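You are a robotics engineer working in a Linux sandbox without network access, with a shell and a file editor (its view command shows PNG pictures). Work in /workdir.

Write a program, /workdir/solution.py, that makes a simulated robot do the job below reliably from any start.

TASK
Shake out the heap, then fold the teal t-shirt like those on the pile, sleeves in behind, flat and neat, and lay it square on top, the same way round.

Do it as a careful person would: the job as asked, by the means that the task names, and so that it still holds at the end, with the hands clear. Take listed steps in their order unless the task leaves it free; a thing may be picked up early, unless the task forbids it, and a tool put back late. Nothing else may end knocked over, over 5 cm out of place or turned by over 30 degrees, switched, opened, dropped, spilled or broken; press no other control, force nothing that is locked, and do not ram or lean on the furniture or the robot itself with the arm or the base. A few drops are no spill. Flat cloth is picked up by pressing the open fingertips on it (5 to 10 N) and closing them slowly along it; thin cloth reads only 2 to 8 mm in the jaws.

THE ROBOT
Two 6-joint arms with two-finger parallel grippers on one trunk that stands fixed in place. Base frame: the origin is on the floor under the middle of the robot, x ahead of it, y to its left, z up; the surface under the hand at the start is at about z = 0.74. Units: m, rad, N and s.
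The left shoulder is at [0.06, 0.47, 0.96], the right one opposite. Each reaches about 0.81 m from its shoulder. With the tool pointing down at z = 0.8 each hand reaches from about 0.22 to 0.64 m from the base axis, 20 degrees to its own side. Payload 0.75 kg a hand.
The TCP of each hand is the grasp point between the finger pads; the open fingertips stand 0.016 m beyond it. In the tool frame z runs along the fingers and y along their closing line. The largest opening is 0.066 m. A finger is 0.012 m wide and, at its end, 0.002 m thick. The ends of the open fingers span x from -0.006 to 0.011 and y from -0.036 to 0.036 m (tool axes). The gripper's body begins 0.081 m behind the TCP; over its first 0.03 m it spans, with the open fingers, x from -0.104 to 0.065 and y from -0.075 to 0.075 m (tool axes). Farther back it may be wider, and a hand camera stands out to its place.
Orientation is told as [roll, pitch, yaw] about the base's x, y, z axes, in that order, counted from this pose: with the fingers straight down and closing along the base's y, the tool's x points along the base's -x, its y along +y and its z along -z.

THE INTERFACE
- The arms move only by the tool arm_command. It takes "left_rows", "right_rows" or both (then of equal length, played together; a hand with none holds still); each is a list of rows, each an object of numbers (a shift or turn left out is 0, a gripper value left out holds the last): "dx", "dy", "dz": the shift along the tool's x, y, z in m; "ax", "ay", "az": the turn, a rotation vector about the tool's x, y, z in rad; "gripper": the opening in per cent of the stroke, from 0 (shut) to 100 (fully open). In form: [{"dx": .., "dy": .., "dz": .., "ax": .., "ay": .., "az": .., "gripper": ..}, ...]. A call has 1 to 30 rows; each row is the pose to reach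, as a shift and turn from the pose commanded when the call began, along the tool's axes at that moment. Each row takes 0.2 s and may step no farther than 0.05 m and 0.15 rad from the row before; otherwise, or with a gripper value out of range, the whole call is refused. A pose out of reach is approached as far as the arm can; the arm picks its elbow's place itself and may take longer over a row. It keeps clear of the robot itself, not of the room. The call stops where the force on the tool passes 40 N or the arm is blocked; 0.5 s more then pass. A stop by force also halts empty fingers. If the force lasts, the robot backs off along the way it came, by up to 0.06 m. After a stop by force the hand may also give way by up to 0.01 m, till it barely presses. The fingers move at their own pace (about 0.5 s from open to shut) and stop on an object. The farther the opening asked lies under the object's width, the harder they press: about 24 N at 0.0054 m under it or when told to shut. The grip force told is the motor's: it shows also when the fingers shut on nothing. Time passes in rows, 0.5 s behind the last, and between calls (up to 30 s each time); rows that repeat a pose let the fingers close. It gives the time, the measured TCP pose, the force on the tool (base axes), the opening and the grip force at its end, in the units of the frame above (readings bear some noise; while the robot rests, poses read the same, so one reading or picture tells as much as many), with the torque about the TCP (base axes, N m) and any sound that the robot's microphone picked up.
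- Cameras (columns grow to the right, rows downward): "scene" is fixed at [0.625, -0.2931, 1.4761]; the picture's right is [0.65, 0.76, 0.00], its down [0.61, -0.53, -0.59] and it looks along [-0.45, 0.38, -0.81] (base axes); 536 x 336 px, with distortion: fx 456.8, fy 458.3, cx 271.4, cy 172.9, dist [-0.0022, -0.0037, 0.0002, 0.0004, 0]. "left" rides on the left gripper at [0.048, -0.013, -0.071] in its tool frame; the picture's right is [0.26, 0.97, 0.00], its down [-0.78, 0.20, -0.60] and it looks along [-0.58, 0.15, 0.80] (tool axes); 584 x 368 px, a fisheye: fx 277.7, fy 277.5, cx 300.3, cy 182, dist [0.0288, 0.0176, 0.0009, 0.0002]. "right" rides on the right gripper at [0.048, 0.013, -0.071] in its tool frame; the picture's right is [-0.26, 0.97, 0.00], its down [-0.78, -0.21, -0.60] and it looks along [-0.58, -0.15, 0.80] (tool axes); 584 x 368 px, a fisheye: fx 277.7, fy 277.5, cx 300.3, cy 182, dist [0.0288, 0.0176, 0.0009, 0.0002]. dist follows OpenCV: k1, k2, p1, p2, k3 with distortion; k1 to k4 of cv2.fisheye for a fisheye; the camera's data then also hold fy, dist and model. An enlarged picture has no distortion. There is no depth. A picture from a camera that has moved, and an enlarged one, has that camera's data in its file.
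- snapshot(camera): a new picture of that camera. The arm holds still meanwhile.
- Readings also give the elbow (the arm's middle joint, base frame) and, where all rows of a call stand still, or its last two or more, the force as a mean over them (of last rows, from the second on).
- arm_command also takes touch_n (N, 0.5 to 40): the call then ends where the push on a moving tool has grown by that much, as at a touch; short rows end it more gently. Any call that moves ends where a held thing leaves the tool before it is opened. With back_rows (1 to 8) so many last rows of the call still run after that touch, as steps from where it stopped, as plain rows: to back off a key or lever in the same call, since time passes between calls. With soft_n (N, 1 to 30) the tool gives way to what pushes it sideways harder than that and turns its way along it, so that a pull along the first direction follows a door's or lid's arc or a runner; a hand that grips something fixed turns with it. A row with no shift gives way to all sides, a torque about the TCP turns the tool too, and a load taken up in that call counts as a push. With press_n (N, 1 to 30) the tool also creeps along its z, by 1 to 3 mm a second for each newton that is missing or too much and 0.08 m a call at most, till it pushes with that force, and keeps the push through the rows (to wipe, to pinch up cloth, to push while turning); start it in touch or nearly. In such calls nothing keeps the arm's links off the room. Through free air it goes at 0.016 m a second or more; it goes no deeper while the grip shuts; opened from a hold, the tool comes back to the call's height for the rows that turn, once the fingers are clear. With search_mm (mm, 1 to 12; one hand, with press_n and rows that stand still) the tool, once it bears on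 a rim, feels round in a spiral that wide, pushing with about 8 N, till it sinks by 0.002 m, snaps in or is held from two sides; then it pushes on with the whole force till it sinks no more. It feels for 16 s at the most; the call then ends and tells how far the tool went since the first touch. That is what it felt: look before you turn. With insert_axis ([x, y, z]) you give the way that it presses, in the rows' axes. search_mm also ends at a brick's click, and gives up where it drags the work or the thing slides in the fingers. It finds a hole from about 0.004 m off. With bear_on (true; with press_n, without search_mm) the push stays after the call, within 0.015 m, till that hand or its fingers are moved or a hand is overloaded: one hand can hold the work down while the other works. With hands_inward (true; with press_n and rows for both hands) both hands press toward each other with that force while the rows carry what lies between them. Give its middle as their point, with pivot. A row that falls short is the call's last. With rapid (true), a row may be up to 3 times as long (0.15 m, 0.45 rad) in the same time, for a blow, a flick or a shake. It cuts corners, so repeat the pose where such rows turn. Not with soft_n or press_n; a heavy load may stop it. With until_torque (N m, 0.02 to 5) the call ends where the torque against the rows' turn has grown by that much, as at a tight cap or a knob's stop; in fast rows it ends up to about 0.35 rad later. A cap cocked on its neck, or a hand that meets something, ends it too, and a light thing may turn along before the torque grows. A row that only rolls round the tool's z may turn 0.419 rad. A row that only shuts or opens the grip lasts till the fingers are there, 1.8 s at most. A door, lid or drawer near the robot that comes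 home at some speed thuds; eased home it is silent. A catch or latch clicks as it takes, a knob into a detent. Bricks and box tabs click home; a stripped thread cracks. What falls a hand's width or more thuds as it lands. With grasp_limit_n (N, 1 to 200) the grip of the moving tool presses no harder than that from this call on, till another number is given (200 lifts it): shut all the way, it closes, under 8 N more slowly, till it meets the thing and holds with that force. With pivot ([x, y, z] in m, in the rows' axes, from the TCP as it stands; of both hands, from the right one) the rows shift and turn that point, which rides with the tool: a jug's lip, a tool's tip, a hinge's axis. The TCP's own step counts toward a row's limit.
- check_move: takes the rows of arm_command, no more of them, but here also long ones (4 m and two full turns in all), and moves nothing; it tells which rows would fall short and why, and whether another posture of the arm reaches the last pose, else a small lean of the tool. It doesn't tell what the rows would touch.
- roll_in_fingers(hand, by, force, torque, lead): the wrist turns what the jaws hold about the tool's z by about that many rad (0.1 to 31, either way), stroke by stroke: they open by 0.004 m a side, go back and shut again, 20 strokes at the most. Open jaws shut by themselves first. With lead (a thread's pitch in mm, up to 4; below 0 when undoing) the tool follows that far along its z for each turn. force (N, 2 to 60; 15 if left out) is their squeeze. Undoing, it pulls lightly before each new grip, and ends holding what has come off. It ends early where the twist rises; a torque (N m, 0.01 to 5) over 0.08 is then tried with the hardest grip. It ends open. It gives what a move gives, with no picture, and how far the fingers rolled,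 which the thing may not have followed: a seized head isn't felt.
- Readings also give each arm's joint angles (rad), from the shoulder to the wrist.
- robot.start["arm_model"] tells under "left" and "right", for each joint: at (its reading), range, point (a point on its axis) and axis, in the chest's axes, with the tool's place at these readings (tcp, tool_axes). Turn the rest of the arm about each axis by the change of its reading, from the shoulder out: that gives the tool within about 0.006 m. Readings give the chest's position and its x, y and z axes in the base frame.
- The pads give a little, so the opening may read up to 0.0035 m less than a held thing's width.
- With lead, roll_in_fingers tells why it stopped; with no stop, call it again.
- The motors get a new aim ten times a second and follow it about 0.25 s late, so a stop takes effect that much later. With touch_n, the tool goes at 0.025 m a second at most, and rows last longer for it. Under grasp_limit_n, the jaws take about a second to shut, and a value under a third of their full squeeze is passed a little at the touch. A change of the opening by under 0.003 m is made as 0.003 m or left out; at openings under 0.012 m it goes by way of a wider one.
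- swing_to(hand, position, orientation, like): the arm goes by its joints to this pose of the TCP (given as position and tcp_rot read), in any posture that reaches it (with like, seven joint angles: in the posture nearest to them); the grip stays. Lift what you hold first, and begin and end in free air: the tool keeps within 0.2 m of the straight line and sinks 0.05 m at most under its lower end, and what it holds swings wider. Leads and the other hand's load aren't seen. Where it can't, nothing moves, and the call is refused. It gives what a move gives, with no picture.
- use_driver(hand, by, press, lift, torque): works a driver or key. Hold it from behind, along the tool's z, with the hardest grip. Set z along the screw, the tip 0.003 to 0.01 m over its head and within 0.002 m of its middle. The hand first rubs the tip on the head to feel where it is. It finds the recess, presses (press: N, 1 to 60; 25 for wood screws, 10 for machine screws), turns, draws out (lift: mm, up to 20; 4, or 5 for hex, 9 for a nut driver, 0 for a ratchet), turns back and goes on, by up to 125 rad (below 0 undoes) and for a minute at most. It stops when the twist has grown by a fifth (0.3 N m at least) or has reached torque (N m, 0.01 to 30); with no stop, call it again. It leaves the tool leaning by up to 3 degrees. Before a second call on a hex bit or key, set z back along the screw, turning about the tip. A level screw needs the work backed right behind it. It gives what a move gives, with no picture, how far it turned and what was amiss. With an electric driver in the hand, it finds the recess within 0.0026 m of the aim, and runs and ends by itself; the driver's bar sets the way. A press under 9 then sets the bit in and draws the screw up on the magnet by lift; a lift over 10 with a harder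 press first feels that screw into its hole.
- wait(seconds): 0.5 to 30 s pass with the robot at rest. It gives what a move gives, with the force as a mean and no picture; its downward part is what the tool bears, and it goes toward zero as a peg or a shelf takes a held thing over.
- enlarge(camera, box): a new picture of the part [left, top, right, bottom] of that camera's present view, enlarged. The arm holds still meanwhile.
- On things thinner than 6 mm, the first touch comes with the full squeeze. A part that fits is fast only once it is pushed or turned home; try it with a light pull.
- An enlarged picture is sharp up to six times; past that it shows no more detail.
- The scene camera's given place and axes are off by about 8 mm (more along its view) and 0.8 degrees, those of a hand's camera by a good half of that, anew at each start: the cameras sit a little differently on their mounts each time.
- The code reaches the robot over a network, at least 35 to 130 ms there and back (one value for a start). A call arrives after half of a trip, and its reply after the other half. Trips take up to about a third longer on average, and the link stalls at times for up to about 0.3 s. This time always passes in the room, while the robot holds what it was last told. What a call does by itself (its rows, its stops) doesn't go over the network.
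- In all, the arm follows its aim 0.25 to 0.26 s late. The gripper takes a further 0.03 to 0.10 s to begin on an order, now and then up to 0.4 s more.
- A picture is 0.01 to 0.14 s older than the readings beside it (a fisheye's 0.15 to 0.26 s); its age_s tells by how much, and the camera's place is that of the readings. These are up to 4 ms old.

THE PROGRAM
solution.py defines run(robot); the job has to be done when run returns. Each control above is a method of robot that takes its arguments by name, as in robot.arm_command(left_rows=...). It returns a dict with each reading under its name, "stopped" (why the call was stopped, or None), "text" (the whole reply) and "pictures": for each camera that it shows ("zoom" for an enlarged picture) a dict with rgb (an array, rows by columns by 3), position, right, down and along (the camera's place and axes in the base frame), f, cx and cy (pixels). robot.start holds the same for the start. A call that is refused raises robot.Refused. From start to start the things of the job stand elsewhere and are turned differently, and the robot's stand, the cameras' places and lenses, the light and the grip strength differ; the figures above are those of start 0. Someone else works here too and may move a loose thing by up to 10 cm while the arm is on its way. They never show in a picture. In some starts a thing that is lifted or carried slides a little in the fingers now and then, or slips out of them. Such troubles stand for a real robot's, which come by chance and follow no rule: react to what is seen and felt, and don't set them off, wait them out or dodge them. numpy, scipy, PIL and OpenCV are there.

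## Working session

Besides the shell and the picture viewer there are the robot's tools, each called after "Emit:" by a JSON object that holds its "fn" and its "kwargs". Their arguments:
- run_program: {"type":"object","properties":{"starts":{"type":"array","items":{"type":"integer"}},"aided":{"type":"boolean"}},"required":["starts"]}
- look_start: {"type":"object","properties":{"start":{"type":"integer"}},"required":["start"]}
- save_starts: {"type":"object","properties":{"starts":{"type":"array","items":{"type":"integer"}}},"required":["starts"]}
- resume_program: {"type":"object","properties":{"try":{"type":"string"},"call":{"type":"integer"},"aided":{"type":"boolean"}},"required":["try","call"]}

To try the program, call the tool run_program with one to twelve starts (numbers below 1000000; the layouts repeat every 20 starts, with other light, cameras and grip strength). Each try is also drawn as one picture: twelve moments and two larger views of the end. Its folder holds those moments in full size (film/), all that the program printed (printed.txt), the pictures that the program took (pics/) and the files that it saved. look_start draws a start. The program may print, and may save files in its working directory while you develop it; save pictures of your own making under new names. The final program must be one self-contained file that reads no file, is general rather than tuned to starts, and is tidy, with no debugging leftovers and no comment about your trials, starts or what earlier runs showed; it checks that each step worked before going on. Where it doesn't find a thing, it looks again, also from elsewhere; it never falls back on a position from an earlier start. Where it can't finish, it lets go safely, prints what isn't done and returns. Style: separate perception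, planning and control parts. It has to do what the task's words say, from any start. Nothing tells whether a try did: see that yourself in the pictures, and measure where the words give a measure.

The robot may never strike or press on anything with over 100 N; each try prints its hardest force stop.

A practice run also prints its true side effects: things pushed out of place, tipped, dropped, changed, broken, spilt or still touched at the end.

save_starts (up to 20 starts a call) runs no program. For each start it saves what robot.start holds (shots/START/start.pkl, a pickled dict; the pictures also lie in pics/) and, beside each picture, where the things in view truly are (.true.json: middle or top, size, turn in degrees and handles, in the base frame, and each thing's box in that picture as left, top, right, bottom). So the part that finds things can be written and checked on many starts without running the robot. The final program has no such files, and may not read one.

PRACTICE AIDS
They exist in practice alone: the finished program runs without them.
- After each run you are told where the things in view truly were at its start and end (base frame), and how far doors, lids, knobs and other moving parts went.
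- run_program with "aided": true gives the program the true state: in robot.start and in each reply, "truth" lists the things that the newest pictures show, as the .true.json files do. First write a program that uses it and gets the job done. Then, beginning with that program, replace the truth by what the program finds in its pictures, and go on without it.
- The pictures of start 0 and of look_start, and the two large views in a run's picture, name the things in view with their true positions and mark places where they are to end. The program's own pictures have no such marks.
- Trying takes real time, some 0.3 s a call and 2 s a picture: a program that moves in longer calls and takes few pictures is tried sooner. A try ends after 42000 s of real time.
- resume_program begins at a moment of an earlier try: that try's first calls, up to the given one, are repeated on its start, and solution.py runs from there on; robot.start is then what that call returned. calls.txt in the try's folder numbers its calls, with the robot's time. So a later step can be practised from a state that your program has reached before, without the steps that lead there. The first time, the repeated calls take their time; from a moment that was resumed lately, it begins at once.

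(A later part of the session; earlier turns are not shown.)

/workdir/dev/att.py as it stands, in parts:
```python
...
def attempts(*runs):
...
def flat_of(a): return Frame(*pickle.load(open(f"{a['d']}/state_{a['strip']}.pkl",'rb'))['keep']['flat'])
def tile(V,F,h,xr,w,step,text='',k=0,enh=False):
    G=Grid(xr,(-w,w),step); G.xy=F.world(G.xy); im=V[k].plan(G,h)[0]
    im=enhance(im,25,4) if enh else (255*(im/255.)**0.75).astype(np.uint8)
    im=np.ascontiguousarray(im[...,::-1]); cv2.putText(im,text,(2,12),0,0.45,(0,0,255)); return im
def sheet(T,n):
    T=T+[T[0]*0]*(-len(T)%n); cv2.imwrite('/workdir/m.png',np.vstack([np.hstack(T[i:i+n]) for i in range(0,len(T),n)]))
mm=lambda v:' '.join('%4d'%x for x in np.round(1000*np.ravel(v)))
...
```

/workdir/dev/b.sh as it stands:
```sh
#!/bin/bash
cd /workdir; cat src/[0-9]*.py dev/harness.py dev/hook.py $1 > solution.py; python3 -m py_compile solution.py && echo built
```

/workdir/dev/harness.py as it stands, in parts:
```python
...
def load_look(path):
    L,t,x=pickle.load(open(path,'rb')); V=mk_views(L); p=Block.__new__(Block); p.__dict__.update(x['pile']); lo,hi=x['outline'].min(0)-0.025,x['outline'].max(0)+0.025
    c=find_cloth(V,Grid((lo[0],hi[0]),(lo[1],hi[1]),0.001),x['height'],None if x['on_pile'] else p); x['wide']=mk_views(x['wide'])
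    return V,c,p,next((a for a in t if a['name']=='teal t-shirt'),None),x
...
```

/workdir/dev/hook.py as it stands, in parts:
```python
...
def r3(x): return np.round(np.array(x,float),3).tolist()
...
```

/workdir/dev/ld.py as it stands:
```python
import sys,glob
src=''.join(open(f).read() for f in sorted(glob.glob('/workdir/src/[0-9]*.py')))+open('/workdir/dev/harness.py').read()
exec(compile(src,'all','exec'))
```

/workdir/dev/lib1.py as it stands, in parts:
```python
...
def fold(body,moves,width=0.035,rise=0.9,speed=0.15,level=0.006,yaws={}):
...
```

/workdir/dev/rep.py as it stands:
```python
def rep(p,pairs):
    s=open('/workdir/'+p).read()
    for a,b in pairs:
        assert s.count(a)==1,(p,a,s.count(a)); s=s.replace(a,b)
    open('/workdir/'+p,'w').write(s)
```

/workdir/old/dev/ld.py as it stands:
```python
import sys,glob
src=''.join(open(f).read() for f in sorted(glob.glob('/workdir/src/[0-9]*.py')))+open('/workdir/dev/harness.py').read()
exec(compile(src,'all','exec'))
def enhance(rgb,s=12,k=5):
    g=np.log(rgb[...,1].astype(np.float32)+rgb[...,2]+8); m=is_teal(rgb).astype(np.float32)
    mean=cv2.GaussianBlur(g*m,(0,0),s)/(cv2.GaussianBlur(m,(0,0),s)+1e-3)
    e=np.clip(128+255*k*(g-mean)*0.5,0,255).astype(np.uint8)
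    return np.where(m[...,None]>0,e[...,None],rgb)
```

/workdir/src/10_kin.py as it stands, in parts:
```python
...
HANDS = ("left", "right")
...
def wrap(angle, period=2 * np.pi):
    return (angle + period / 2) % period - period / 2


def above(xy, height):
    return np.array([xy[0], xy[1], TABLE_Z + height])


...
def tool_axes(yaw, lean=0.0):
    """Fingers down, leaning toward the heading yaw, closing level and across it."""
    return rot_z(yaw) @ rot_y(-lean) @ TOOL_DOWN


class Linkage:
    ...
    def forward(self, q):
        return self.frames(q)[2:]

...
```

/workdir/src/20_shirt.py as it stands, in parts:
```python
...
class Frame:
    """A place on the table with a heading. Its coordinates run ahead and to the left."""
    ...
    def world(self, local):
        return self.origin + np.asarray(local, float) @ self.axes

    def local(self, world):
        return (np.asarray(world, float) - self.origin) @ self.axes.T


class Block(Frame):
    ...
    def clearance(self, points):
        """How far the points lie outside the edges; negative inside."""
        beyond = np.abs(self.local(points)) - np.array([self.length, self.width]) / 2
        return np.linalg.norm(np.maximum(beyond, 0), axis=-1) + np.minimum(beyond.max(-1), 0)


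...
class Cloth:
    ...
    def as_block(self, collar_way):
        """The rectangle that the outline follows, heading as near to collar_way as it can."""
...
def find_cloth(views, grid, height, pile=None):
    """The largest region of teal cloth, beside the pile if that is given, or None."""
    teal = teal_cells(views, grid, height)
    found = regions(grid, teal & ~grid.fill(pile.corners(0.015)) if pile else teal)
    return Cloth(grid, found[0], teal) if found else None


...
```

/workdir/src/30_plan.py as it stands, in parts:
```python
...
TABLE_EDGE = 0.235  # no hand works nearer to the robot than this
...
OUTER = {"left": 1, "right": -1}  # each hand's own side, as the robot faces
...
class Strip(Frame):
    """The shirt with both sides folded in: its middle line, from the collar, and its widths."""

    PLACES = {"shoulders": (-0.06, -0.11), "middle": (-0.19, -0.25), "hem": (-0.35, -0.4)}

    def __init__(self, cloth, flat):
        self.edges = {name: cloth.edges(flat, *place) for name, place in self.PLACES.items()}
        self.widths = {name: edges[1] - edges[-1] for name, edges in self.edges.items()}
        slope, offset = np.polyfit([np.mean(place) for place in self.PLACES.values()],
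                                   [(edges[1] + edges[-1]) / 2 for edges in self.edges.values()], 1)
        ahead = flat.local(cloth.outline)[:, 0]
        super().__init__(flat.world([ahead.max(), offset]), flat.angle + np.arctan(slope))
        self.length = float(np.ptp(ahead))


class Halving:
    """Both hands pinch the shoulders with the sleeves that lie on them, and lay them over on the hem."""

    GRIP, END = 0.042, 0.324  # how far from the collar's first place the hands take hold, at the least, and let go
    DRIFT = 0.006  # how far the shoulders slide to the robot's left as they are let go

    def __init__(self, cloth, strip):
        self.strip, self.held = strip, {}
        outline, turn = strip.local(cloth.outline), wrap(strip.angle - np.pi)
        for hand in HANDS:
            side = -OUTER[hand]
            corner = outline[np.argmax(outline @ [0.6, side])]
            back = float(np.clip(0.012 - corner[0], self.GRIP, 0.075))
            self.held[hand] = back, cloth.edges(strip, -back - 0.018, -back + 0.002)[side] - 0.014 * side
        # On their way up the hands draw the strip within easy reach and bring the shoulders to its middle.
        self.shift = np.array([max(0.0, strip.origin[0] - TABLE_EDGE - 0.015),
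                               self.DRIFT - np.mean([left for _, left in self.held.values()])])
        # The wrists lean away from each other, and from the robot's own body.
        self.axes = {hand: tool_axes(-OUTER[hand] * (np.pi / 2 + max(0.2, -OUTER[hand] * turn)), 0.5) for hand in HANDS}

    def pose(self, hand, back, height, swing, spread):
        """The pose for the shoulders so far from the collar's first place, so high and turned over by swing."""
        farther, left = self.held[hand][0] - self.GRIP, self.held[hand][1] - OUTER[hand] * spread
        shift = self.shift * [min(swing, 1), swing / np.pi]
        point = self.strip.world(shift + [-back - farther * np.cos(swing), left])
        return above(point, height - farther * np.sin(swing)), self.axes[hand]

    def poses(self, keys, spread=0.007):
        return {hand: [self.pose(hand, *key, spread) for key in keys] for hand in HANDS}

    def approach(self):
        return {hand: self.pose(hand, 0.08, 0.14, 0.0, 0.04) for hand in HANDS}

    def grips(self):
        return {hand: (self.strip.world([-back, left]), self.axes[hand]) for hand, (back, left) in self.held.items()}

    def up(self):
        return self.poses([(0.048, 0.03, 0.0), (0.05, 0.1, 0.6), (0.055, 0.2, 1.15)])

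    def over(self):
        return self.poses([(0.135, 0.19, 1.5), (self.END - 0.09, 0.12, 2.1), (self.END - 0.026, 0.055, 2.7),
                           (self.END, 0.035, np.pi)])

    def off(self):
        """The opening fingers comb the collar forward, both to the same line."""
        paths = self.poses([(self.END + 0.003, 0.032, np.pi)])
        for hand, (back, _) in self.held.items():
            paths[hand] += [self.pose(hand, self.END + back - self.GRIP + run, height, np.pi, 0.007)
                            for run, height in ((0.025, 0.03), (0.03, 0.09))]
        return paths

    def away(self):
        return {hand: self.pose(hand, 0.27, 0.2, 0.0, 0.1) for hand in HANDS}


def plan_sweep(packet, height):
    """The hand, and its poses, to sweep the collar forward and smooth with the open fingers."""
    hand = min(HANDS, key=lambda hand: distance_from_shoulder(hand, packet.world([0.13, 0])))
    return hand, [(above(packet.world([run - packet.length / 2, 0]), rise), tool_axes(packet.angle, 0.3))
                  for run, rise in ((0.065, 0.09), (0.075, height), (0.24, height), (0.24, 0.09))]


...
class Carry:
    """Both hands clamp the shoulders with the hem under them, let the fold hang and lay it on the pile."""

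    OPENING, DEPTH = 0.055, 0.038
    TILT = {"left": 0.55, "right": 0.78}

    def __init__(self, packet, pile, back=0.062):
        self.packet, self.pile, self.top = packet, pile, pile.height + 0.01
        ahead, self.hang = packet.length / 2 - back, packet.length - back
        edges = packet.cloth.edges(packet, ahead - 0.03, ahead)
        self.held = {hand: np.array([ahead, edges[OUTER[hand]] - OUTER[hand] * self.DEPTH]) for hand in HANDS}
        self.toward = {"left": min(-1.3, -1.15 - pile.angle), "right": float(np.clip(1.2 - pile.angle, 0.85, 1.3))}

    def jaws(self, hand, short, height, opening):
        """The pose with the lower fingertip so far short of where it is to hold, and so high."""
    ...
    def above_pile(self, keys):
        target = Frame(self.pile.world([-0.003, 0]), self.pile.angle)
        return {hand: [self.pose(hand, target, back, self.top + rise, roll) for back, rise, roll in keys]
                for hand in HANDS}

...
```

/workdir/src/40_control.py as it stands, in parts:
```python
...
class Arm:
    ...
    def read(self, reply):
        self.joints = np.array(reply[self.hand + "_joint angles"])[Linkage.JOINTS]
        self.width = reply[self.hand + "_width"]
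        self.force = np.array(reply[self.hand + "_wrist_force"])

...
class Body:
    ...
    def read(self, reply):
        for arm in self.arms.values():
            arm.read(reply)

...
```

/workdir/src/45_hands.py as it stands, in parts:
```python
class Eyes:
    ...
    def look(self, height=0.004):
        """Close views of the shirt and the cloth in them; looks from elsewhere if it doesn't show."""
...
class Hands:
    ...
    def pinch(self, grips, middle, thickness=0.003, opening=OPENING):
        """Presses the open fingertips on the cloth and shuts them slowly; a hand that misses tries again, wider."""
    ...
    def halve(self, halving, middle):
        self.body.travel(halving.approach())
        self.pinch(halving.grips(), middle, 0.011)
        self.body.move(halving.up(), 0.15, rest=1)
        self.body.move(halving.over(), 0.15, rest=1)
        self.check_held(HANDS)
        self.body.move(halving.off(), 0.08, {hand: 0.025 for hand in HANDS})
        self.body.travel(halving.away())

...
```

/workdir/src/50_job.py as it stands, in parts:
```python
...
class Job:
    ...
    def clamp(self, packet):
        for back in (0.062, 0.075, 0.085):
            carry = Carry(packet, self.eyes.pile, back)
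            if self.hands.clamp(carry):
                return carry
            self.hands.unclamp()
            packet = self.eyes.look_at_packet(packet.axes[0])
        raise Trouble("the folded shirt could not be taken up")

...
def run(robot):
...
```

View /workdir/m.png

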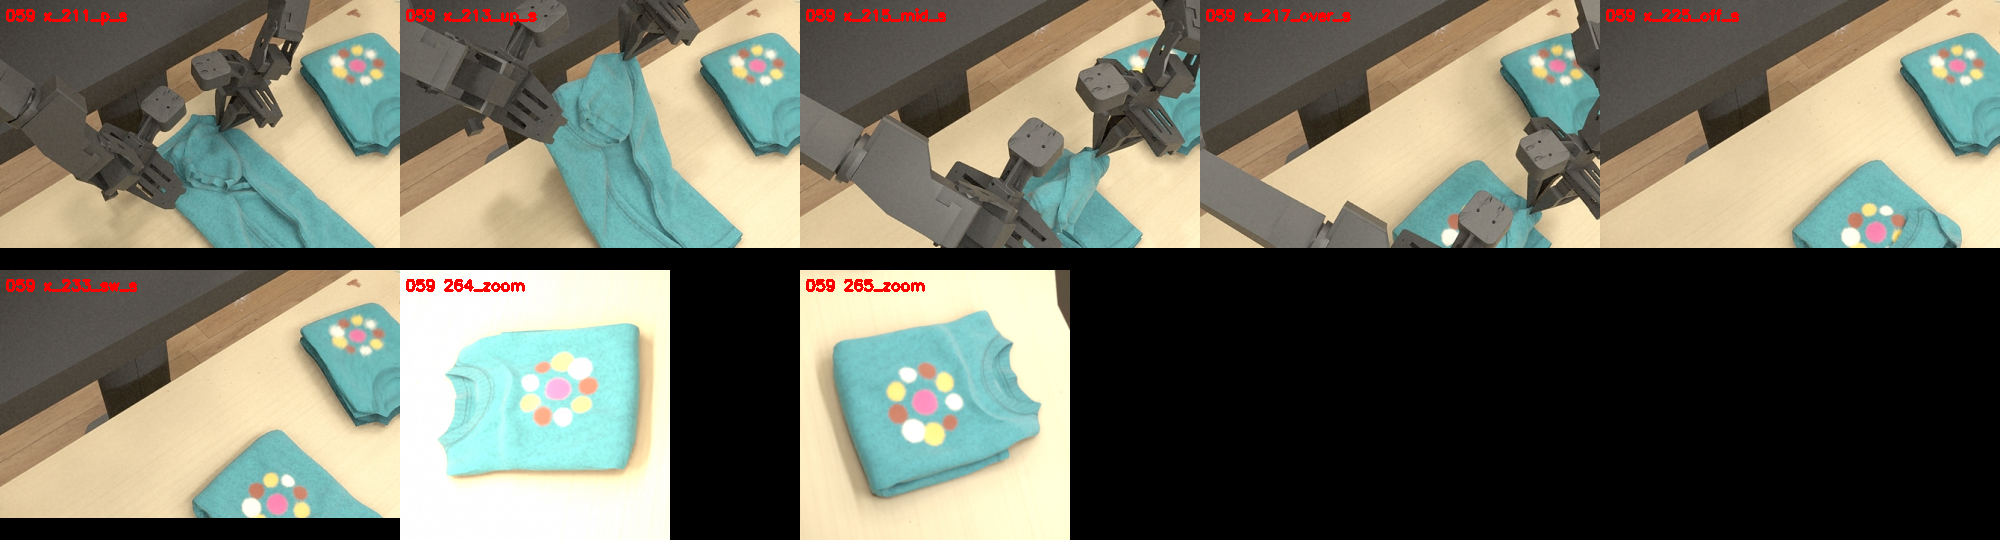

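```bash
cd /workdir && cat > dev/lk.py <<'E'
# usage: lk.py run... : every look of a resumed run, both cameras
exec(open('/workdir/dev/att.py').read())
T=[]
for r in sys.argv[1:]:
    for f in sorted(glob.glob(f'/workdir/runs/{r}/views_*.pkl')):
        V,c,p,t,x=load_look(f); pk=c.as_block(np.array([1.,0]))
        T+=[tile(V,pk,x['height'],(-0.135,0.135),0.115,0.0007,r[:3]+' '+f[-7:-4],k) for k in (0,1)]
sheet(T,min(6,len(T)))
E
python3 dev/lk.py 059_start87
```

```text
(no output)
```

View /workdir/m.png

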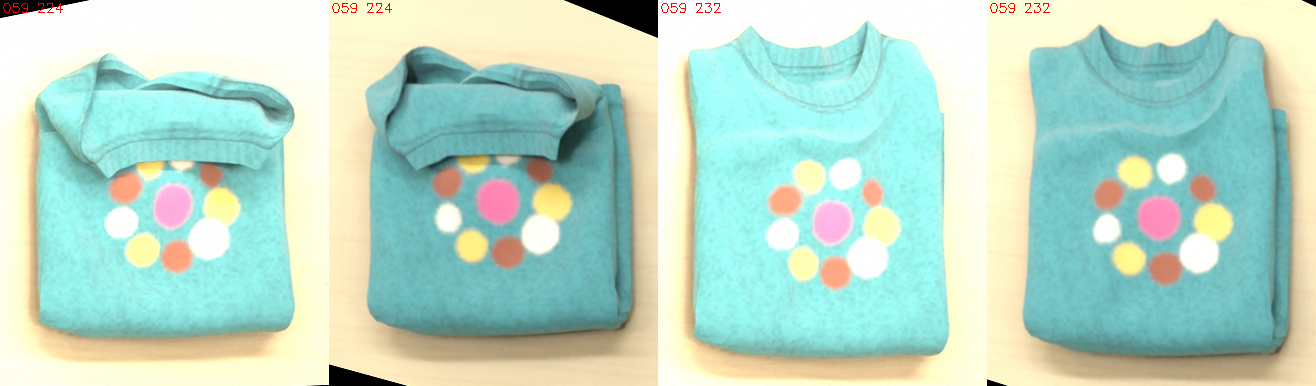

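```bash
cd /workdir && cat > /tmp/e.py <<'E'
exec(open('/workdir/dev/rep.py').read())
s=open('src/30_plan.py').read()
a=s.index('class Halving:'); b=s.index('def plan_sweep')
s=s[:a]+'''class Halving:
    """Both hands pinch the shoulders with the sleeves that lie on them, and lay them over on the hem."""

    OPENING = 0.045  # wide enough for the pleat to take in all layers
    GRIP, END = 0.072, 0.294  # how far from the collar's first place the hands take hold, and let go
    DRIFT = 0.006  # how far the shoulders slide to the robot's left as they are let go

    def __init__(self, cloth, strip):
        self.strip = strip
        edges, turn = cloth.edges(strip, -self.GRIP - 0.018, -self.GRIP), wrap(strip.angle - np.pi)
        self.middle, self.half = (edges[1] + edges[-1]) / 2, max((edges[1] - edges[-1]) / 2 - 0.024, 0.061)
        # On their way up the hands draw the strip within easy reach and bring the shoulders to its middle.
        self.shift = np.array([max(0.0, strip.origin[0] - TABLE_EDGE - 0.015), self.DRIFT - self.middle])
        # The wrists lean away from each other, and from the robot's own body.
        self.axes = {hand: tool_axes(-OUTER[hand] * (np.pi / 2 + max(0.2, -OUTER[hand] * turn)), 0.5) for hand in HANDS}

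    def pose(self, hand, back, height, progress, spread):
        """The pose so far from the collar's first place, so high, and so far through the fold."""
        point = np.array([-back, self.middle - OUTER[hand] * (self.half + spread)])
        return above(self.strip.world(point + self.shift * [min(3 * progress, 1), progress]), height), self.axes[hand]

    def poses(self, keys):
        return {hand: [self.pose(hand, *key, 0.007) for key in keys] for hand in HANDS}

    def approach(self):
        return {hand: self.pose(hand, 0.11, 0.14, 0.0, 0.04) for hand in HANDS}

    def grips(self):
        return {hand: (self.pose(hand, self.GRIP, 0.0, 0.0, 0.0)[0][:2], self.axes[hand]) for hand in HANDS}

    def up(self):
        return self.poses([(0.078, 0.03, 0.0), (0.075, 0.083, 0.2), (0.067, 0.173, 0.35)])

    def over(self):
        return self.poses([(0.137, 0.16, 0.5), (self.END - 0.075, 0.094, 0.65), (self.END - 0.023, 0.042, 0.85),
                           (self.END, 0.035, 1.0)])

    def off(self):
        """The opening fingers comb the shoulders forward."""
        return self.poses([(self.END + run, height, 1.0) for run, height in ((0.003, 0.032), (0.055, 0.03), (0.06, 0.09))])

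    def away(self):
        return {hand: self.pose(hand, 0.28, 0.2, 0.0, 0.1) for hand in HANDS}


'''+s[b:]
s=s.replace('''        return self.poses([(self.END + run, height, 1.0) for run, height in ((0.003, 0.032), (0.055, 0.03), (0.06, 0.09))])
''','''        return self.poses([(self.END + 0.003, 0.032, 1.0), (self.END + 0.055, 0.03, 1.0), (self.END + 0.06, 0.09, 1.0)])
''')
open('src/30_plan.py','w').write(s)
rep('src/45_hands.py',[('self.pinch(halving.grips(), middle, 0.011)','self.pinch(halving.grips(), middle, 0.011, halving.OPENING)')])
E
python3 /tmp/e.py; sed -n '/^def teal_cells/,/^def [a-z_]*(/p' src/*.py; cat > /tmp/a.py <<'E'
exec(open('/workdir/dev/att.py').read())
for a in attempts('057','053'):
    if 'packet' not in a: continue
    V,c,p,t,x=look(a,'strip'); st=Strip(c,flat_of(a))
    V2,c2,p,t2,x=look(a,'packet'); pk=c2.as_block(-st.axes[0])
    L=[l for l in open(a['d']+'/log.txt')]; i=next(i for i,l in enumerate(L) if l.startswith(f"  # LOOK {a['packet']} ")); cl=[]
    for l in L[i:]:
        if '# ATTEMPT' in l: break
        if '# clamped' in l: cl.append(l[12:].strip())
    print(a['name'],mm([st.length,pk.length]),'hem back',mm([pk.length/2-pk.local(q[:2])[0] for q in t2['own_corners'][:2]]),cl, [r3(v.position) for v in V2] if a['name']=='84/0' else '')
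E
python3 /tmp/a.py
```

```text
def teal_cells(views, grid, height):
    """The cells that are teal in every view that sees them, on a level above the table."""
    teal, seen = np.ones(grid.shape, bool), np.zeros(grid.shape, bool)
    for view in views:
        colours, detail = view.plan(grid, height)
        teal &= is_teal(cv2.GaussianBlur(colours, (0, 0), 1)) | (detail <= 0)
        seen |= detail > 0
    return teal & seen


def regions(grid, cells, smallest=0.008):
60/0  424  229 hem back   51   55 ['True [0.0072, 0.0078]'] 
61/0  422  212 hem back   52   54 ['True [0.0064, 0.0064]'] 
64/0  428  225 hem back   80   72 ['True [0.006, 0.0079]'] 
65/0  427  216 hem back   55   53 ['True [0.006, 0.007]'] 
67/0  412  216 hem back   69   84 ['True [0.0068, 0.0055]'] 
68/0  430  221 hem back   66   55 ['True [0.0064, 0.008]'] 
69/0  427  223 hem back   54   58 ['True [0.0062, 0.0072]'] 
70/0  423  222 hem back   71   62 ['True [0.0067, 0.006]'] 
71/0  429  213 hem back   36   37 ['True [0.0084, 0.0058]'] Traceback (most recent call last):
  File "/tmp/a.py", line 10, in <module>
    print(a['name'],mm([st.length,pk.length]),'hem back',mm([pk.length/2-pk.local(q[:2])[0] for q in t2['own_corners'][:2]]),cl, [r3(v.position) for v in V2] if a['name']=='84/0' else '')
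                                                                                                                                  ^^
NameError: name 'r3' is not defined. Did you mean: 're'?
```

```bash
cd /workdir && cat > /tmp/a.py <<'E'
exec(open('/workdir/dev/att.py').read())
T=[]
for a in attempts('057','056','053'):
    if 'final' not in a: continue
    V,c,p,t,x=look(a,'final'); pk=c.as_block(p.axes[0]); h=x['height']
    c1=find_cloth(V[:1],c.grid,p.height); L=pk.local(c1.outline); L=L[(L[:,1]>0.04)&(abs(L[:,0])<0.1)]
    L0=pk.local(c.outline)
    print(a['name'],'cam',mm(V[0].position[:2]),'w',mm([pk.width,np.ptp(L0[:,1]),pk.clearance(c.outline).max()]),'left view: max,med beyond edge',mm([L[:,1].max()-pk.width/2,np.median(L[:,1])-pk.width/2]),'beyond pile',mm(p.local(c1.outline)[:,1].max()-p.width/2),t and mm([[pk.local(q[:2])[1],q[2]-0.74] for q in t['own_corners'][2:]]))
    T.append(tile(V,pk,h,(-0.135,0.135),0.125,0.0012,a['name'],0))
sheet(T,9)
E
python3 /tmp/a.py
```

```text
60/0 cam  264  247 w  174  179    3 left view: max,med beyond edge    8    5 beyond pile   10   26   63   73   42
61/0 cam  268  243 w  169  192   17 left view: max,med beyond edge   10    4 beyond pile   14   49   62   76   50
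64/0 cam  264  244 w  181  192    6 left view: max,med beyond edge   11    3 beyond pile   19   33   73   78   53
65/0 cam  266  244 w  177  189    8 left view: max,med beyond edge   12    5 beyond pile    9   44   58   80   48
67/0 cam  273  243 w  178  199   16 left view: max,med beyond edge   27    8 beyond pile   25   17   70   37   42
68/0 cam  263  244 w  180  191    8 left view: max,med beyond edge    8    4 beyond pile   -3   58   68   -8   62
69/0 cam  264  240 w  170  177    5 left view: max,med beyond edge   10    9 beyond pile    1   13   58   70   42
70/0 cam  265  244 w  169  181    7 left view: max,med beyond edge   10    1 beyond pile   12    3   62   69   54
71/0 cam  262  252 w  188  197    6 left view: max,med beyond edge   13    7 beyond pile   23  -57   61   21   58
72/1 cam  267  246 w  178  202   18 left view: max,med beyond edge   10    7 beyond pile    8 None
72/2 cam  262  241 w  186  203   13 left view: max,med beyond edge    9    7 beyond pile    9 None
73/0 cam  266  242 w  185  192    4 left view: max,med beyond edge   14   12 beyond pile   15 None
74/0 cam  263  250 w  170  181    8 left view: max,med beyond edge   12    6 beyond pile    5 None
74/1 cam  267  252 w  183  192    5 left view: max,med beyond edge   13   10 beyond pile    7 None
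75/0 cam  270  235 w  187  193    3 left view: max,med beyond edge   15   11 beyond pile   10 None
76/0 cam  263  249 w  177  191    9 left view: max,med beyond edge   16    9 beyond pile    9 None
77/2 cam  265  249 w  192  203    6 left view: max,med beyond edge   17   13 beyond pile   16 None
78/1 cam  262  242 w  195  211   11 left view: max,med beyond edge   12    8 beyond pile   32 None
78/3 cam  267  236 w  199  213   12 left view: max,med beyond edge   24   10 beyond pile   33 None
79/0 cam  268  244 w  183  189    4 left view: max,med beyond edge   14    9 beyond pile   17 None
80/0 cam  267  250 w  182  199   16 left view: max,med beyond edge   15   14 beyond pile   16 None
80/1 cam  266  246 w  187  195    5 left view: max,med beyond edge   11    6 beyond pile   27 None
81/0 cam  265  240 w  192  201    6 left view: max,med beyond edge   23   20 beyond pile   29 None
81/1 cam  269  242 w  196  208    8 left view: max,med beyond edge   16    7 beyond pile   40 None
81/3 cam  265  239 w  169  177    4 left view: max,med beyond edge   13    8 beyond pile   18 None
82/0 cam  263  234 w  168  172    3 left view: max,med beyond edge   13   10 beyond pile    2 None
83/1 cam  261  243 w  182  189    4 left view: max,med beyond edge    8    6 beyond pile   10 None
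84/0 cam  264  244 w  179  187    5 left view: max,med beyond edge   11    7 beyond pile   23   38   69   50   59
85/0 cam  267  244 w  194  209   13 left view: max,med beyond edge   22   16 beyond pile   48  -27   46   96   30
86/0 cam  266  248 w  182  191    6 left view: max,med beyond edge   15   12 beyond pile   26   46   59    6   50
87/1 cam  266  238 w  182  198   11 left view: max,med beyond edge   16    7 beyond pile    9  -49   51   75   51
88/0 cam  264  238 w  188  194    4 left view: max,med beyond edge   12    8 beyond pile   21   -5   52   91   35
89/0 cam  262  246 w  179  184    3 left view: max,med beyond edge   20   12 beyond pile   20   47   55  -17   51
90/0 cam  261  249 w  194  212   10 left view: max,med beyond edge   15    2 beyond pile   27    9   43   50   43
91/0 cam  260  247 w  186  193    4 left view: max,med beyond edge   14    9 beyond pile   25   38   55   -9   49
98/1 cam  270  238 w  183  193    5 left view: max,med beyond edge   12    7 beyond pile   25   58   61  -13   48
99/1 cam  269  243 w  182  191    7 left view: max,med beyond edge   29   21 beyond pile   19  -34   58   88   22
```

```bash
cd /workdir && cat dev/place.py; python3 dev/place.py 057 2>&1 | tail -20; grep "# END" runs/057_start91/log.txt | cut -c1-1500
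```

```text
exec(open('/workdir/dev/ld.py').read())
mm=lambda v:np.round(1000*np.array(v)).astype(int).tolist(); S=[]
for d in sorted(sum([glob.glob(f'/workdir/runs/{r}_start*') for r in sys.argv[1:]],[])):
    s=d.split('start')[-1]; look=None; C=None
    for l in open(d+'/log.txt'):
        if '# clamped True' in l: C=look
        if '# LOOK' in l:
            look=int(l.split()[2])
            if C:
                T0=pickle.load(open(f'{d}/views_{C:03d}.pkl','rb')); T1=pickle.load(open(f'{d}/views_{look:03d}.pkl','rb')); C=None
                top=max((x for x in T0[1] if x['name'].startswith('folded')),key=lambda x:x['centre'][2]); F=Frame(top['centre'][:2],np.radians(top['yaw']+90))
                t0,t=[next(x for x in T[1] if x['name']=='teal t-shirt') for T in (T0,T1)]
                if t['top_z']<0.8: continue
                K=F.local(np.array(t['corners'])[:,:2]); K=np.array([K[np.argmax(K@w)] for w in ([1,1],[1,-1],[-1,-1],[-1,1])]); n=F.local(t['neck'][:2]); p=T0[2]['pile']
                K0=np.array(t0['corners'])[:,:2]; L0=np.linalg.norm(K0[np.argsort(K0[:,0])[:2]].mean(0)-t0['neck'][:2]); L1=np.linalg.norm(K[2:].mean(0)-n)
                row=[*K.ravel(),*n,*F.local(t['centre'][:2]),np.degrees(heading(K[0]+K[1]-K[2]-K[3]))/1000,np.degrees(heading(K[3]-K[2])-np.pi/2)/1000,*F.local(p['origin']),np.degrees(wrap(p['angle']-F.angle))/1000,L0,L1,t['top_z']-0.782]; S.append(row)
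                print(s,*['%5d'%v for v in mm(row)])
print('   FLx FLy FRx FRy BRx BRy BLx BLy neckx necky cx cy axis foldang seenx seeny seenang L0 L1 thick'); print('mn',*['%5d'%v for v in mm(np.mean(S,0))]); print('sd',*['%5d'%v for v in mm(np.std(S,0))])
84    92    95   105   -56  -119   -87  -126    90    94    18   -23     6     5     2    -3     3     1   231   217    38
85    84   106    86   -70  -126   -67   -88   122    94    23   -24    21    -3   -11    -6     2     1   198   201    36
86    98   103   108   -67  -109   -87   -94   109    96    13   -11    11     2    -4     3     2     0   205   198    29
87    90    82    98   -88  -103  -102  -101    88    96    -3   -13    -7     1     0    -5     0     0   197   198    30
88    88   101   102   -61  -115  -106  -124    89   105     9   -22     5     8     3    -3     1     0   226   225    31
89    92   109   110   -66  -111   -91  -107    96   103    16   -12     5     5    -1    -2     3     1   209   212    28
90    90    87   105   -88   -96  -125  -107    72   103    -9   -18   -18     7     3    -5     6     1   206   205    33
91    91   101   118   -82   -94  -111  -100    96   110     4    -5    -4     5     2    -2     5     0   212   207    29
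98    79   112   115   -65   -78   -94   -98    99   103    17    -6     9     7     6    -1    -2     0   195   192    31
99    66   103   118   -63   -86  -112  -113    65    88     7   -12    -8    13     9    -4     2     0   135   190    38
   FLx FLy FRx FRy BRx BRy BLx BLy neckx necky cx cy axis foldang seenx seeny seenang L0 L1 thick
mn    87   100   106   -70  -104   -98  -106    93    99    10   -15     2     5     1    -3     2     0   201   204    32
sd     8     9     9    11    14    16    12    16     6     9     6    11     4     5     2     2     0    25    11     4
  # END 426.3 [{'name': 'teal t-shirt', 'centre': [0.414, 0.294, 0.793], 'corners': [[0.299, 0.369, 0.788], [0.349, 0.17, 0.785], [0.55, 0.245, 0.789], [0.483, 0.419, 0.792]], 'top_z': 0.812, 'own_corners': [[0.472, 0.326, 0.792], [0.483, 0.289, 0.794], [0.426, 0.339, 0.795], [0.461, 0.3, 0.789]], 'lies_open': 0.3, 'neck': [0.525, 0.329, 0.783]}, {'name': 'folded teal t-shirt', 'centre': [0.418, 0.298, 0.771], 'size': [0.189, 0.229, 0.021], 'yaw': -77.0, 'tilt': 0, 'foot_top_z': [0.761, 0.782]}, {'name': 'folded teal t-shirt', 'centre': [0.429, 0.299, 0.75], 'size': [0.189, 0.229, 0.021], 'yaw': -76.0, 'tilt': 0, 'foot_top_z': [0.738, 0.762]}]
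```

```bash
cd /workdir && cat > dev/place2.py <<'E'
exec(open('/workdir/dev/att.py').read())
S=[]
for a in attempts(*sys.argv[1:]):
    if not a['piles']: continue
    V,c,p,t0,x=look(a,'last_packet'); pk=c.as_block(np.array([1.,0])); V,c1,p1,t1,x=look(a,a['piles'][0]); F=Frame(p.world([-0.003,0]),p.angle); b1=c1.as_block(p.axes[0])
    def rel(t,F):
        K=F.local(np.array(t['corners'])[:,:2]); K=np.array([K[np.argmax(K@w)] for w in ([1,1],[1,-1],[-1,-1],[-1,1])])
        return np.array([*F.local(t['neck'][:2]),K[:2,1].mean(),*K[2:].mean(0),*F.local(t['centre'][:2])])
    r0,r1=rel(t0,pk),rel(t1,F); row=[*r0,*(r1-r0),*F.local(b1.origin),np.degrees(b1.angle-F.angle)/1000,np.degrees(p.angle)/1000,np.degrees(pk.angle)/1000]; S.append(row); print(a['name'],mm(row[:7]),'|',mm(row[7:14]),'|',mm(row[14:]))
print('     neckx necky shy foldx foldy cx cy | change | block x y ang, pile ang, packet ang'); 
for f in (np.median,np.std): row=f(S,0); print('    ',mm(row[:7]),'|',mm(row[7:14]),'|',mm(row[14:]))
E
python3 dev/place2.py 053 057
```

```text
60/0   99    4   12 -113    1  -13    1 |    9   -2   -9   20   -5   13   -6 |    2   -4    1   14   21
61/0   95    0    6 -109    3  -13    0 |    7    7    0    8  -13    1   -7 |    4    0    3    9   21
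64/0  109   -5    0 -112   -3  -10    1 |    6    6    4   12   -6    9   -2 |    8    0    3    4    3
65/0  110   10   11  -97   -1   -5    2 |   10  -10   -4   12   -5    1  -10 |    5   -3   -1    0   14
67/0  110  -15   -8 -101   -7   -6    1 |    7   17   12   22   14    3   -4 |    7   -2    1  -11   13
68/0  104  -10    5 -104    1  -11   -1 |    1    3   -4   16  -22    9   -8 |    6   -7    3  -15    9
69/0  108    4   10 -102    0   -9    1 |    2   -6   -5   13  -14    5  -15 |    7   -9    2    0   16
70/0  105   -5   -2 -104   -7   -7   -1 |    0    6    7   27  -11   15    1 |    8    2    5   34    9
71/0   96    6   11 -106   -3   -9   -7 |   11    0   -3   14   -5   11   -3 |    1   -5    0   13   10
84/0  113   27   14 -116    1  -16    2 |  -14  -14    0   -1   -1   -2    1 |   -6    1    0   22   18
85/0  103    7    6  -94    6   -3    4 |    1   13    9   -3   20  -12   15 |   -9    1   -1   -4    6
86/0  103    3    6 -102    3  -10    4 |   -6    8   10    1    7    0    5 |    0    5   -1   -5    9
87/1  102   -9    0  -94    4   -7   -4 |    2    5   -4    1  -10    2   -3 |    0   -7    3  -17   22
88/0  118    2   22 -108    0  -10    5 |   -7    6   -2   -5  -10   -5   -1 |   -3    0    5  -14    9
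89/0  106   -5    7 -103    2   -6   -2 |    3   16   11   -1   -1    0    4 |    3    1    0    5   17
90/0  107  -13   -4  -99   -8   -4   -4 |    3   -3   -3    5  -22   -6  -20 |    2   -7    7   35   20
91/0  106  -10    2 -105   -1   -9   -4 |    8   10    3   13  -12    9   -5 |    1   -8    4   13   15
98/1  103    0   10  -93    5   -4    4 |    4   19   16    9   -1    1    7 |    4    7    3   28   12
99/1   44  -21   -3  -89   -1    3   -1 |   51   25   21   -4  -24   -8  -10 |    0  -12    8   -2    8
     neckx necky shy foldx foldy cx cy | change | block x y ang, pile ang, packet ang
      105    0    6 -103    0   -9    1 |    3    6    0    9   -6    1   -3 |    2   -2    3    4   13
       15   11    7    7    4    4    3 |   12   10    8    9   11    7    8 |    4    5    3   15    5
```

```bash
cd /workdir && cat > /tmp/a.py <<'E'
exec(open('/workdir/dev/att.py').read())
for a in attempts('057','056'):
    if 'packet' not in a: continue
    L=[l for l in open(a['d']+'/log.txt')]; i=next(i for i,l in enumerate(L) if l.startswith(f"  # LOOK {a['packet']} ")); cl=[]
    for l in L[i:]:
        if '# ATTEMPT' in l: break
        if '# clamped' in l: cl.append(l[12:].strip())
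    if not cl: continue
    V,c,p,t,x=look(a,'strip'); st=Strip(c,flat_of(a))
    V2,c2,p,t2,x=look(a,'packet'); pk=c2.as_block(-st.axes[0])
    print(a['name'],mm([st.length,pk.length,2*pk.length+0.04-st.length]),'hem back',t2 and mm([pk.length/2-pk.local(q[:2])[0] for q in t2['own_corners'][:2]]),cl)
E
python3 /tmp/a.py | sort -k4 -n
```

```text
99/1  428  203   18 hem back   22   31 ['True [0.0061, 0.006]']
72/2  440  211   22 hem back None ['True [0.0088, 0.007]']
85/0  425  211   36 hem back   27   28 ['True [0.0069, 0.0046]']
98/1  428  213   38 hem back   25   29 ['True [0.0099, 0.0062]']
74/0  429  217   44 hem back None ['True [0.0092, 0.0088]']
77/2  428  216   44 hem back None ['True [0.0078, 0.0067]']
73/0  428  217   46 hem back None ['True [0.0084, 0.008]']
80/1  423  214   46 hem back None ['True [0.0073, 0.0062]']
72/1  428  217   47 hem back None ['True [0.0063, 0.007]']
86/0  425  216   48 hem back   45   70 ['True [0.0067, 0.0058]']
79/0  431  220   49 hem back None ['True [0.007, 0.0067]']
81/1  430  221   52 hem back None ['True [0.007, 0.008]']
90/0  423  218   53 hem back   41   53 ['True [0.0054, 0.0054]']
78/1  431  222   54 hem back None ['True [0.0065, 0.0049]']
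78/3  429  222   54 hem back None ['True [0.0083, 0.0049]']
76/0  420  218   55 hem back None ['True [0.0058, 0.0065]']
87/1  425  220   55 hem back   28   46 ['True [0.006, 0.0085]']
74/1  423  219   56 hem back None ['True [0.008, 0.006]']
91/0  425  221   56 hem back   49   54 ['True [0.0059, 0.0063]']
82/0  425  222   58 hem back None ['True [0.0059, 0.0084]']
89/0  427  222   58 hem back   38   62 ['True [0.0089, 0.0066]']
83/1  425  222   59 hem back None ['True [0.008, 0.006]']
81/3  415  219   63 hem back None ['True [0.0077, 0.0056]']
75/0  420  225   69 hem back None ['False [0.0039, 0.0049]', 'False [0.0049, 0.0036]', 'True [0.0047, 0.0083]']
80/0  413  227   82 hem back None ['False [0.005, 0.0042]', 'True [0.0062, 0.0062]']
84/0  415  232   89 hem back   73   89 ['False [0.0057, 0.0032]', 'False [0.0081, 0.0035]', 'True [0.0092, 0.0057]']
88/0  413  233   93 hem back   71   79 ['False [0.0059, 0.0042]', 'True [0.0067, 0.0059]']
81/0  411  239  107 hem back None ['False [0.0056, 0.0035]', 'False [0.0059, 0.0035]', 'True [0.0056, 0.0046]']
```

```bash
cd /workdir && cat > /tmp/e.py <<'E'
exec(open('/workdir/dev/rep.py').read())
rep('src/30_plan.py',[('''        super().__init__(flat.world([ahead.max(), offset]), flat.angle + np.arctan(slope))
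        self.length = float(np.ptp(ahead))
''','''        self.length = float(np.ptp(ahead))
        curled = np.clip(0.75 * (self.LENGTH - self.length), 0.0, 0.012)  # how much of the collar doesn't lie out flat
        super().__init__(flat.world([ahead.max() + curled, offset]), flat.angle + np.arctan(slope))
'''),
('''    PLACES = {"shoulders": (-0.06, -0.11),''','''    LENGTH = 0.425
    PLACES = {"shoulders": (-0.06, -0.11),'''),
('''    def __init__(self, packet, pile, back=0.062):
        self.packet, self.pile, self.top = packet, pile, pile.height + 0.01
''','''    def __init__(self, packet, pile, farther=0.0):
        self.packet, self.pile, self.top = packet, pile, pile.height + 0.01
        # The longer the upper half, the farther behind the collar the hem ends.
        back = min(0.062 + 2 * max(0.0, packet.length - 0.222) + farther, 0.09)
'''),
('''    TILT = {"left": 0.55, "right": 0.78}
''','''    TILT = {"left": 0.55, "right": 0.78}
    TWIST = 0.04  # how far the shirt turns to the left as it comes down
'''),
('''Frame(self.pile.world([-0.003, 0]), self.pile.angle)''','''Frame(self.pile.world([-0.002, 0]), self.pile.angle - self.TWIST)''')])
rep('src/50_job.py',[('''        for back in (0.062, 0.075, 0.085):
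            carry = Carry(packet, self.eyes.pile, back)''','''        for farther in (0.0, 0.013, 0.023):
            carry = Carry(packet, self.eyes.pile, farther)''')])
E
python3 /tmp/e.py; cat dev/v57.py; cat dev/mock.py | head -40; dev/b.sh dev/v57.py; mkdir -p old/v060; cp src/*.py old/v060/; df -h /workdir | tail -1
```

```text
def vary(n):
    LIMIT[0]=100*60; Job.ATTEMPTS=2
exec(open('/workdir/dev/ld.py').read())
PILES=[]
for s in range(20):
    for cam in ('scene','left'):
        P=[x for x in json.load(open(glob.glob(f'/workdir/shots/{s}/pics/*{cam}*.true.json')[0]))['things'] if x['name'].startswith('folded')]
        if P: break
    p=max(P,key=lambda x:x['centre'][2]); a=np.radians(p['yaw']+90); PILES.append(Block(np.array(p['centre'][:2])-0.004*direction(a),a,0.213,0.176,0.036))
class Mock:
    Refused=RuntimeError
    def __init__(s):
        s.cmd={h:LINKAGE[h].forward(Eyes.OVERLOOK[h]) for h in HANDS}; s.w={h:0.066 for h in HANDS}; s.bad=[]; s.t=0; s.start=s.reply(); s.tag=''
    def true(s,h):
        q=LINKAGE[h].inverse(*s.cmd[h]); return q+LINKAGE[h].sag(q)
    def reply(s):
        o={'stopped':None,'text':''}
        for h in HANDS:
            o[h+'_joint angles']=np.insert(s.true(h),2,0); o[h+'_width']=max(s.w[h],0.005); o[h+'_wrist_force']=[0,0,max(0,(0.742-LINKAGE[h].forward(s.true(h))[0][2])/LINKAGE[h].give(s.cmd[h][0][:2]))]
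        return o
    def arm_command(s,**k):
        H=[h for h in HANDS if h+'_rows' in k]; o=dict(s.cmd); n=len(k[H[0]+'_rows']); s.t+=0.2*n+0.6
        for i in range(2 if 'touch_n' in k else n):
            for h in H:
                r=k[h+'_rows'][i]; p,R=o[h]; R2=R@rot_about([r.get(a,0.) for a in('ax','ay','az')]); q0=s.true(h)
                s.cmd[h]=(p-TIP*R[:,2]+R@[r.get(a,0.) for a in('dx','dy','dz')]+TIP*R2[:,2],R2)
                if 'gripper' in r: s.w[h]=r['gripper']*STROKE/100
                q=LINKAGE[h].inverse(*s.cmd[h]); miss=np.linalg.norm(LINKAGE[h].forward(q)[0]-s.cmd[h][0])
                if miss>0.002 or np.any(q<Linkage.LOW-[0.2,0,0.3,0.1,0.1,0.1]) or np.any(q>Linkage.HIGH+0.06): s.bad.append((s.tag,h,'reach',s.cmd[h][0].round(3),q.round(2),round(miss,3)))
                if np.abs(s.true(h)-q0).max()>(0.9 if k.get('rapid') else 0.5): s.bad.append((s.tag,h,'jump',s.cmd[h][0].round(3),(s.true(h)-q0).round(2)))
            F={h:LINKAGE[h].frames(s.true(h)) for h in HANDS}
            S={h:np.vstack([np.linspace(F[h][0],F[h][1],8),np.linspace(F[h][1],F[h][2]-0.1*F[h][3][:,2],4)]) for h in HANDS}
            d=np.linalg.norm(S['left'][:,None]-S['right'][None],axis=-1).min()
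            if d<0.15: s.bad.append((s.tag,'both','near',round(d,3)))
        return s.reply()
def poly_cloth(P,step=0.002):
    g=Grid((P[:,0].min()-0.03,P[:,0].max()+0.03),(P[:,1].min()-0.03,P[:,1].max()+0.03),step); m=g.fill(P); return Cloth(g,m,m)
def sym(P): P=np.array(P); return np.vstack([P,P[::-1]*[1,-1]])
FLAT=sym(list(NECKLINE)+[[-0.046,0.132],[-0.075,0.18],[-0.185,0.195],[-0.185,0.155],[-0.43,0.14]])
STRIP=sym(list(NECKLINE)+[[-0.03,0.09],[-0.22,0.098],[-0.43,0.085]])
class S: pass
def fake_shirt(frame,up,hem=True):
built
/dev/vda        252G   16G   66G  19% /
```

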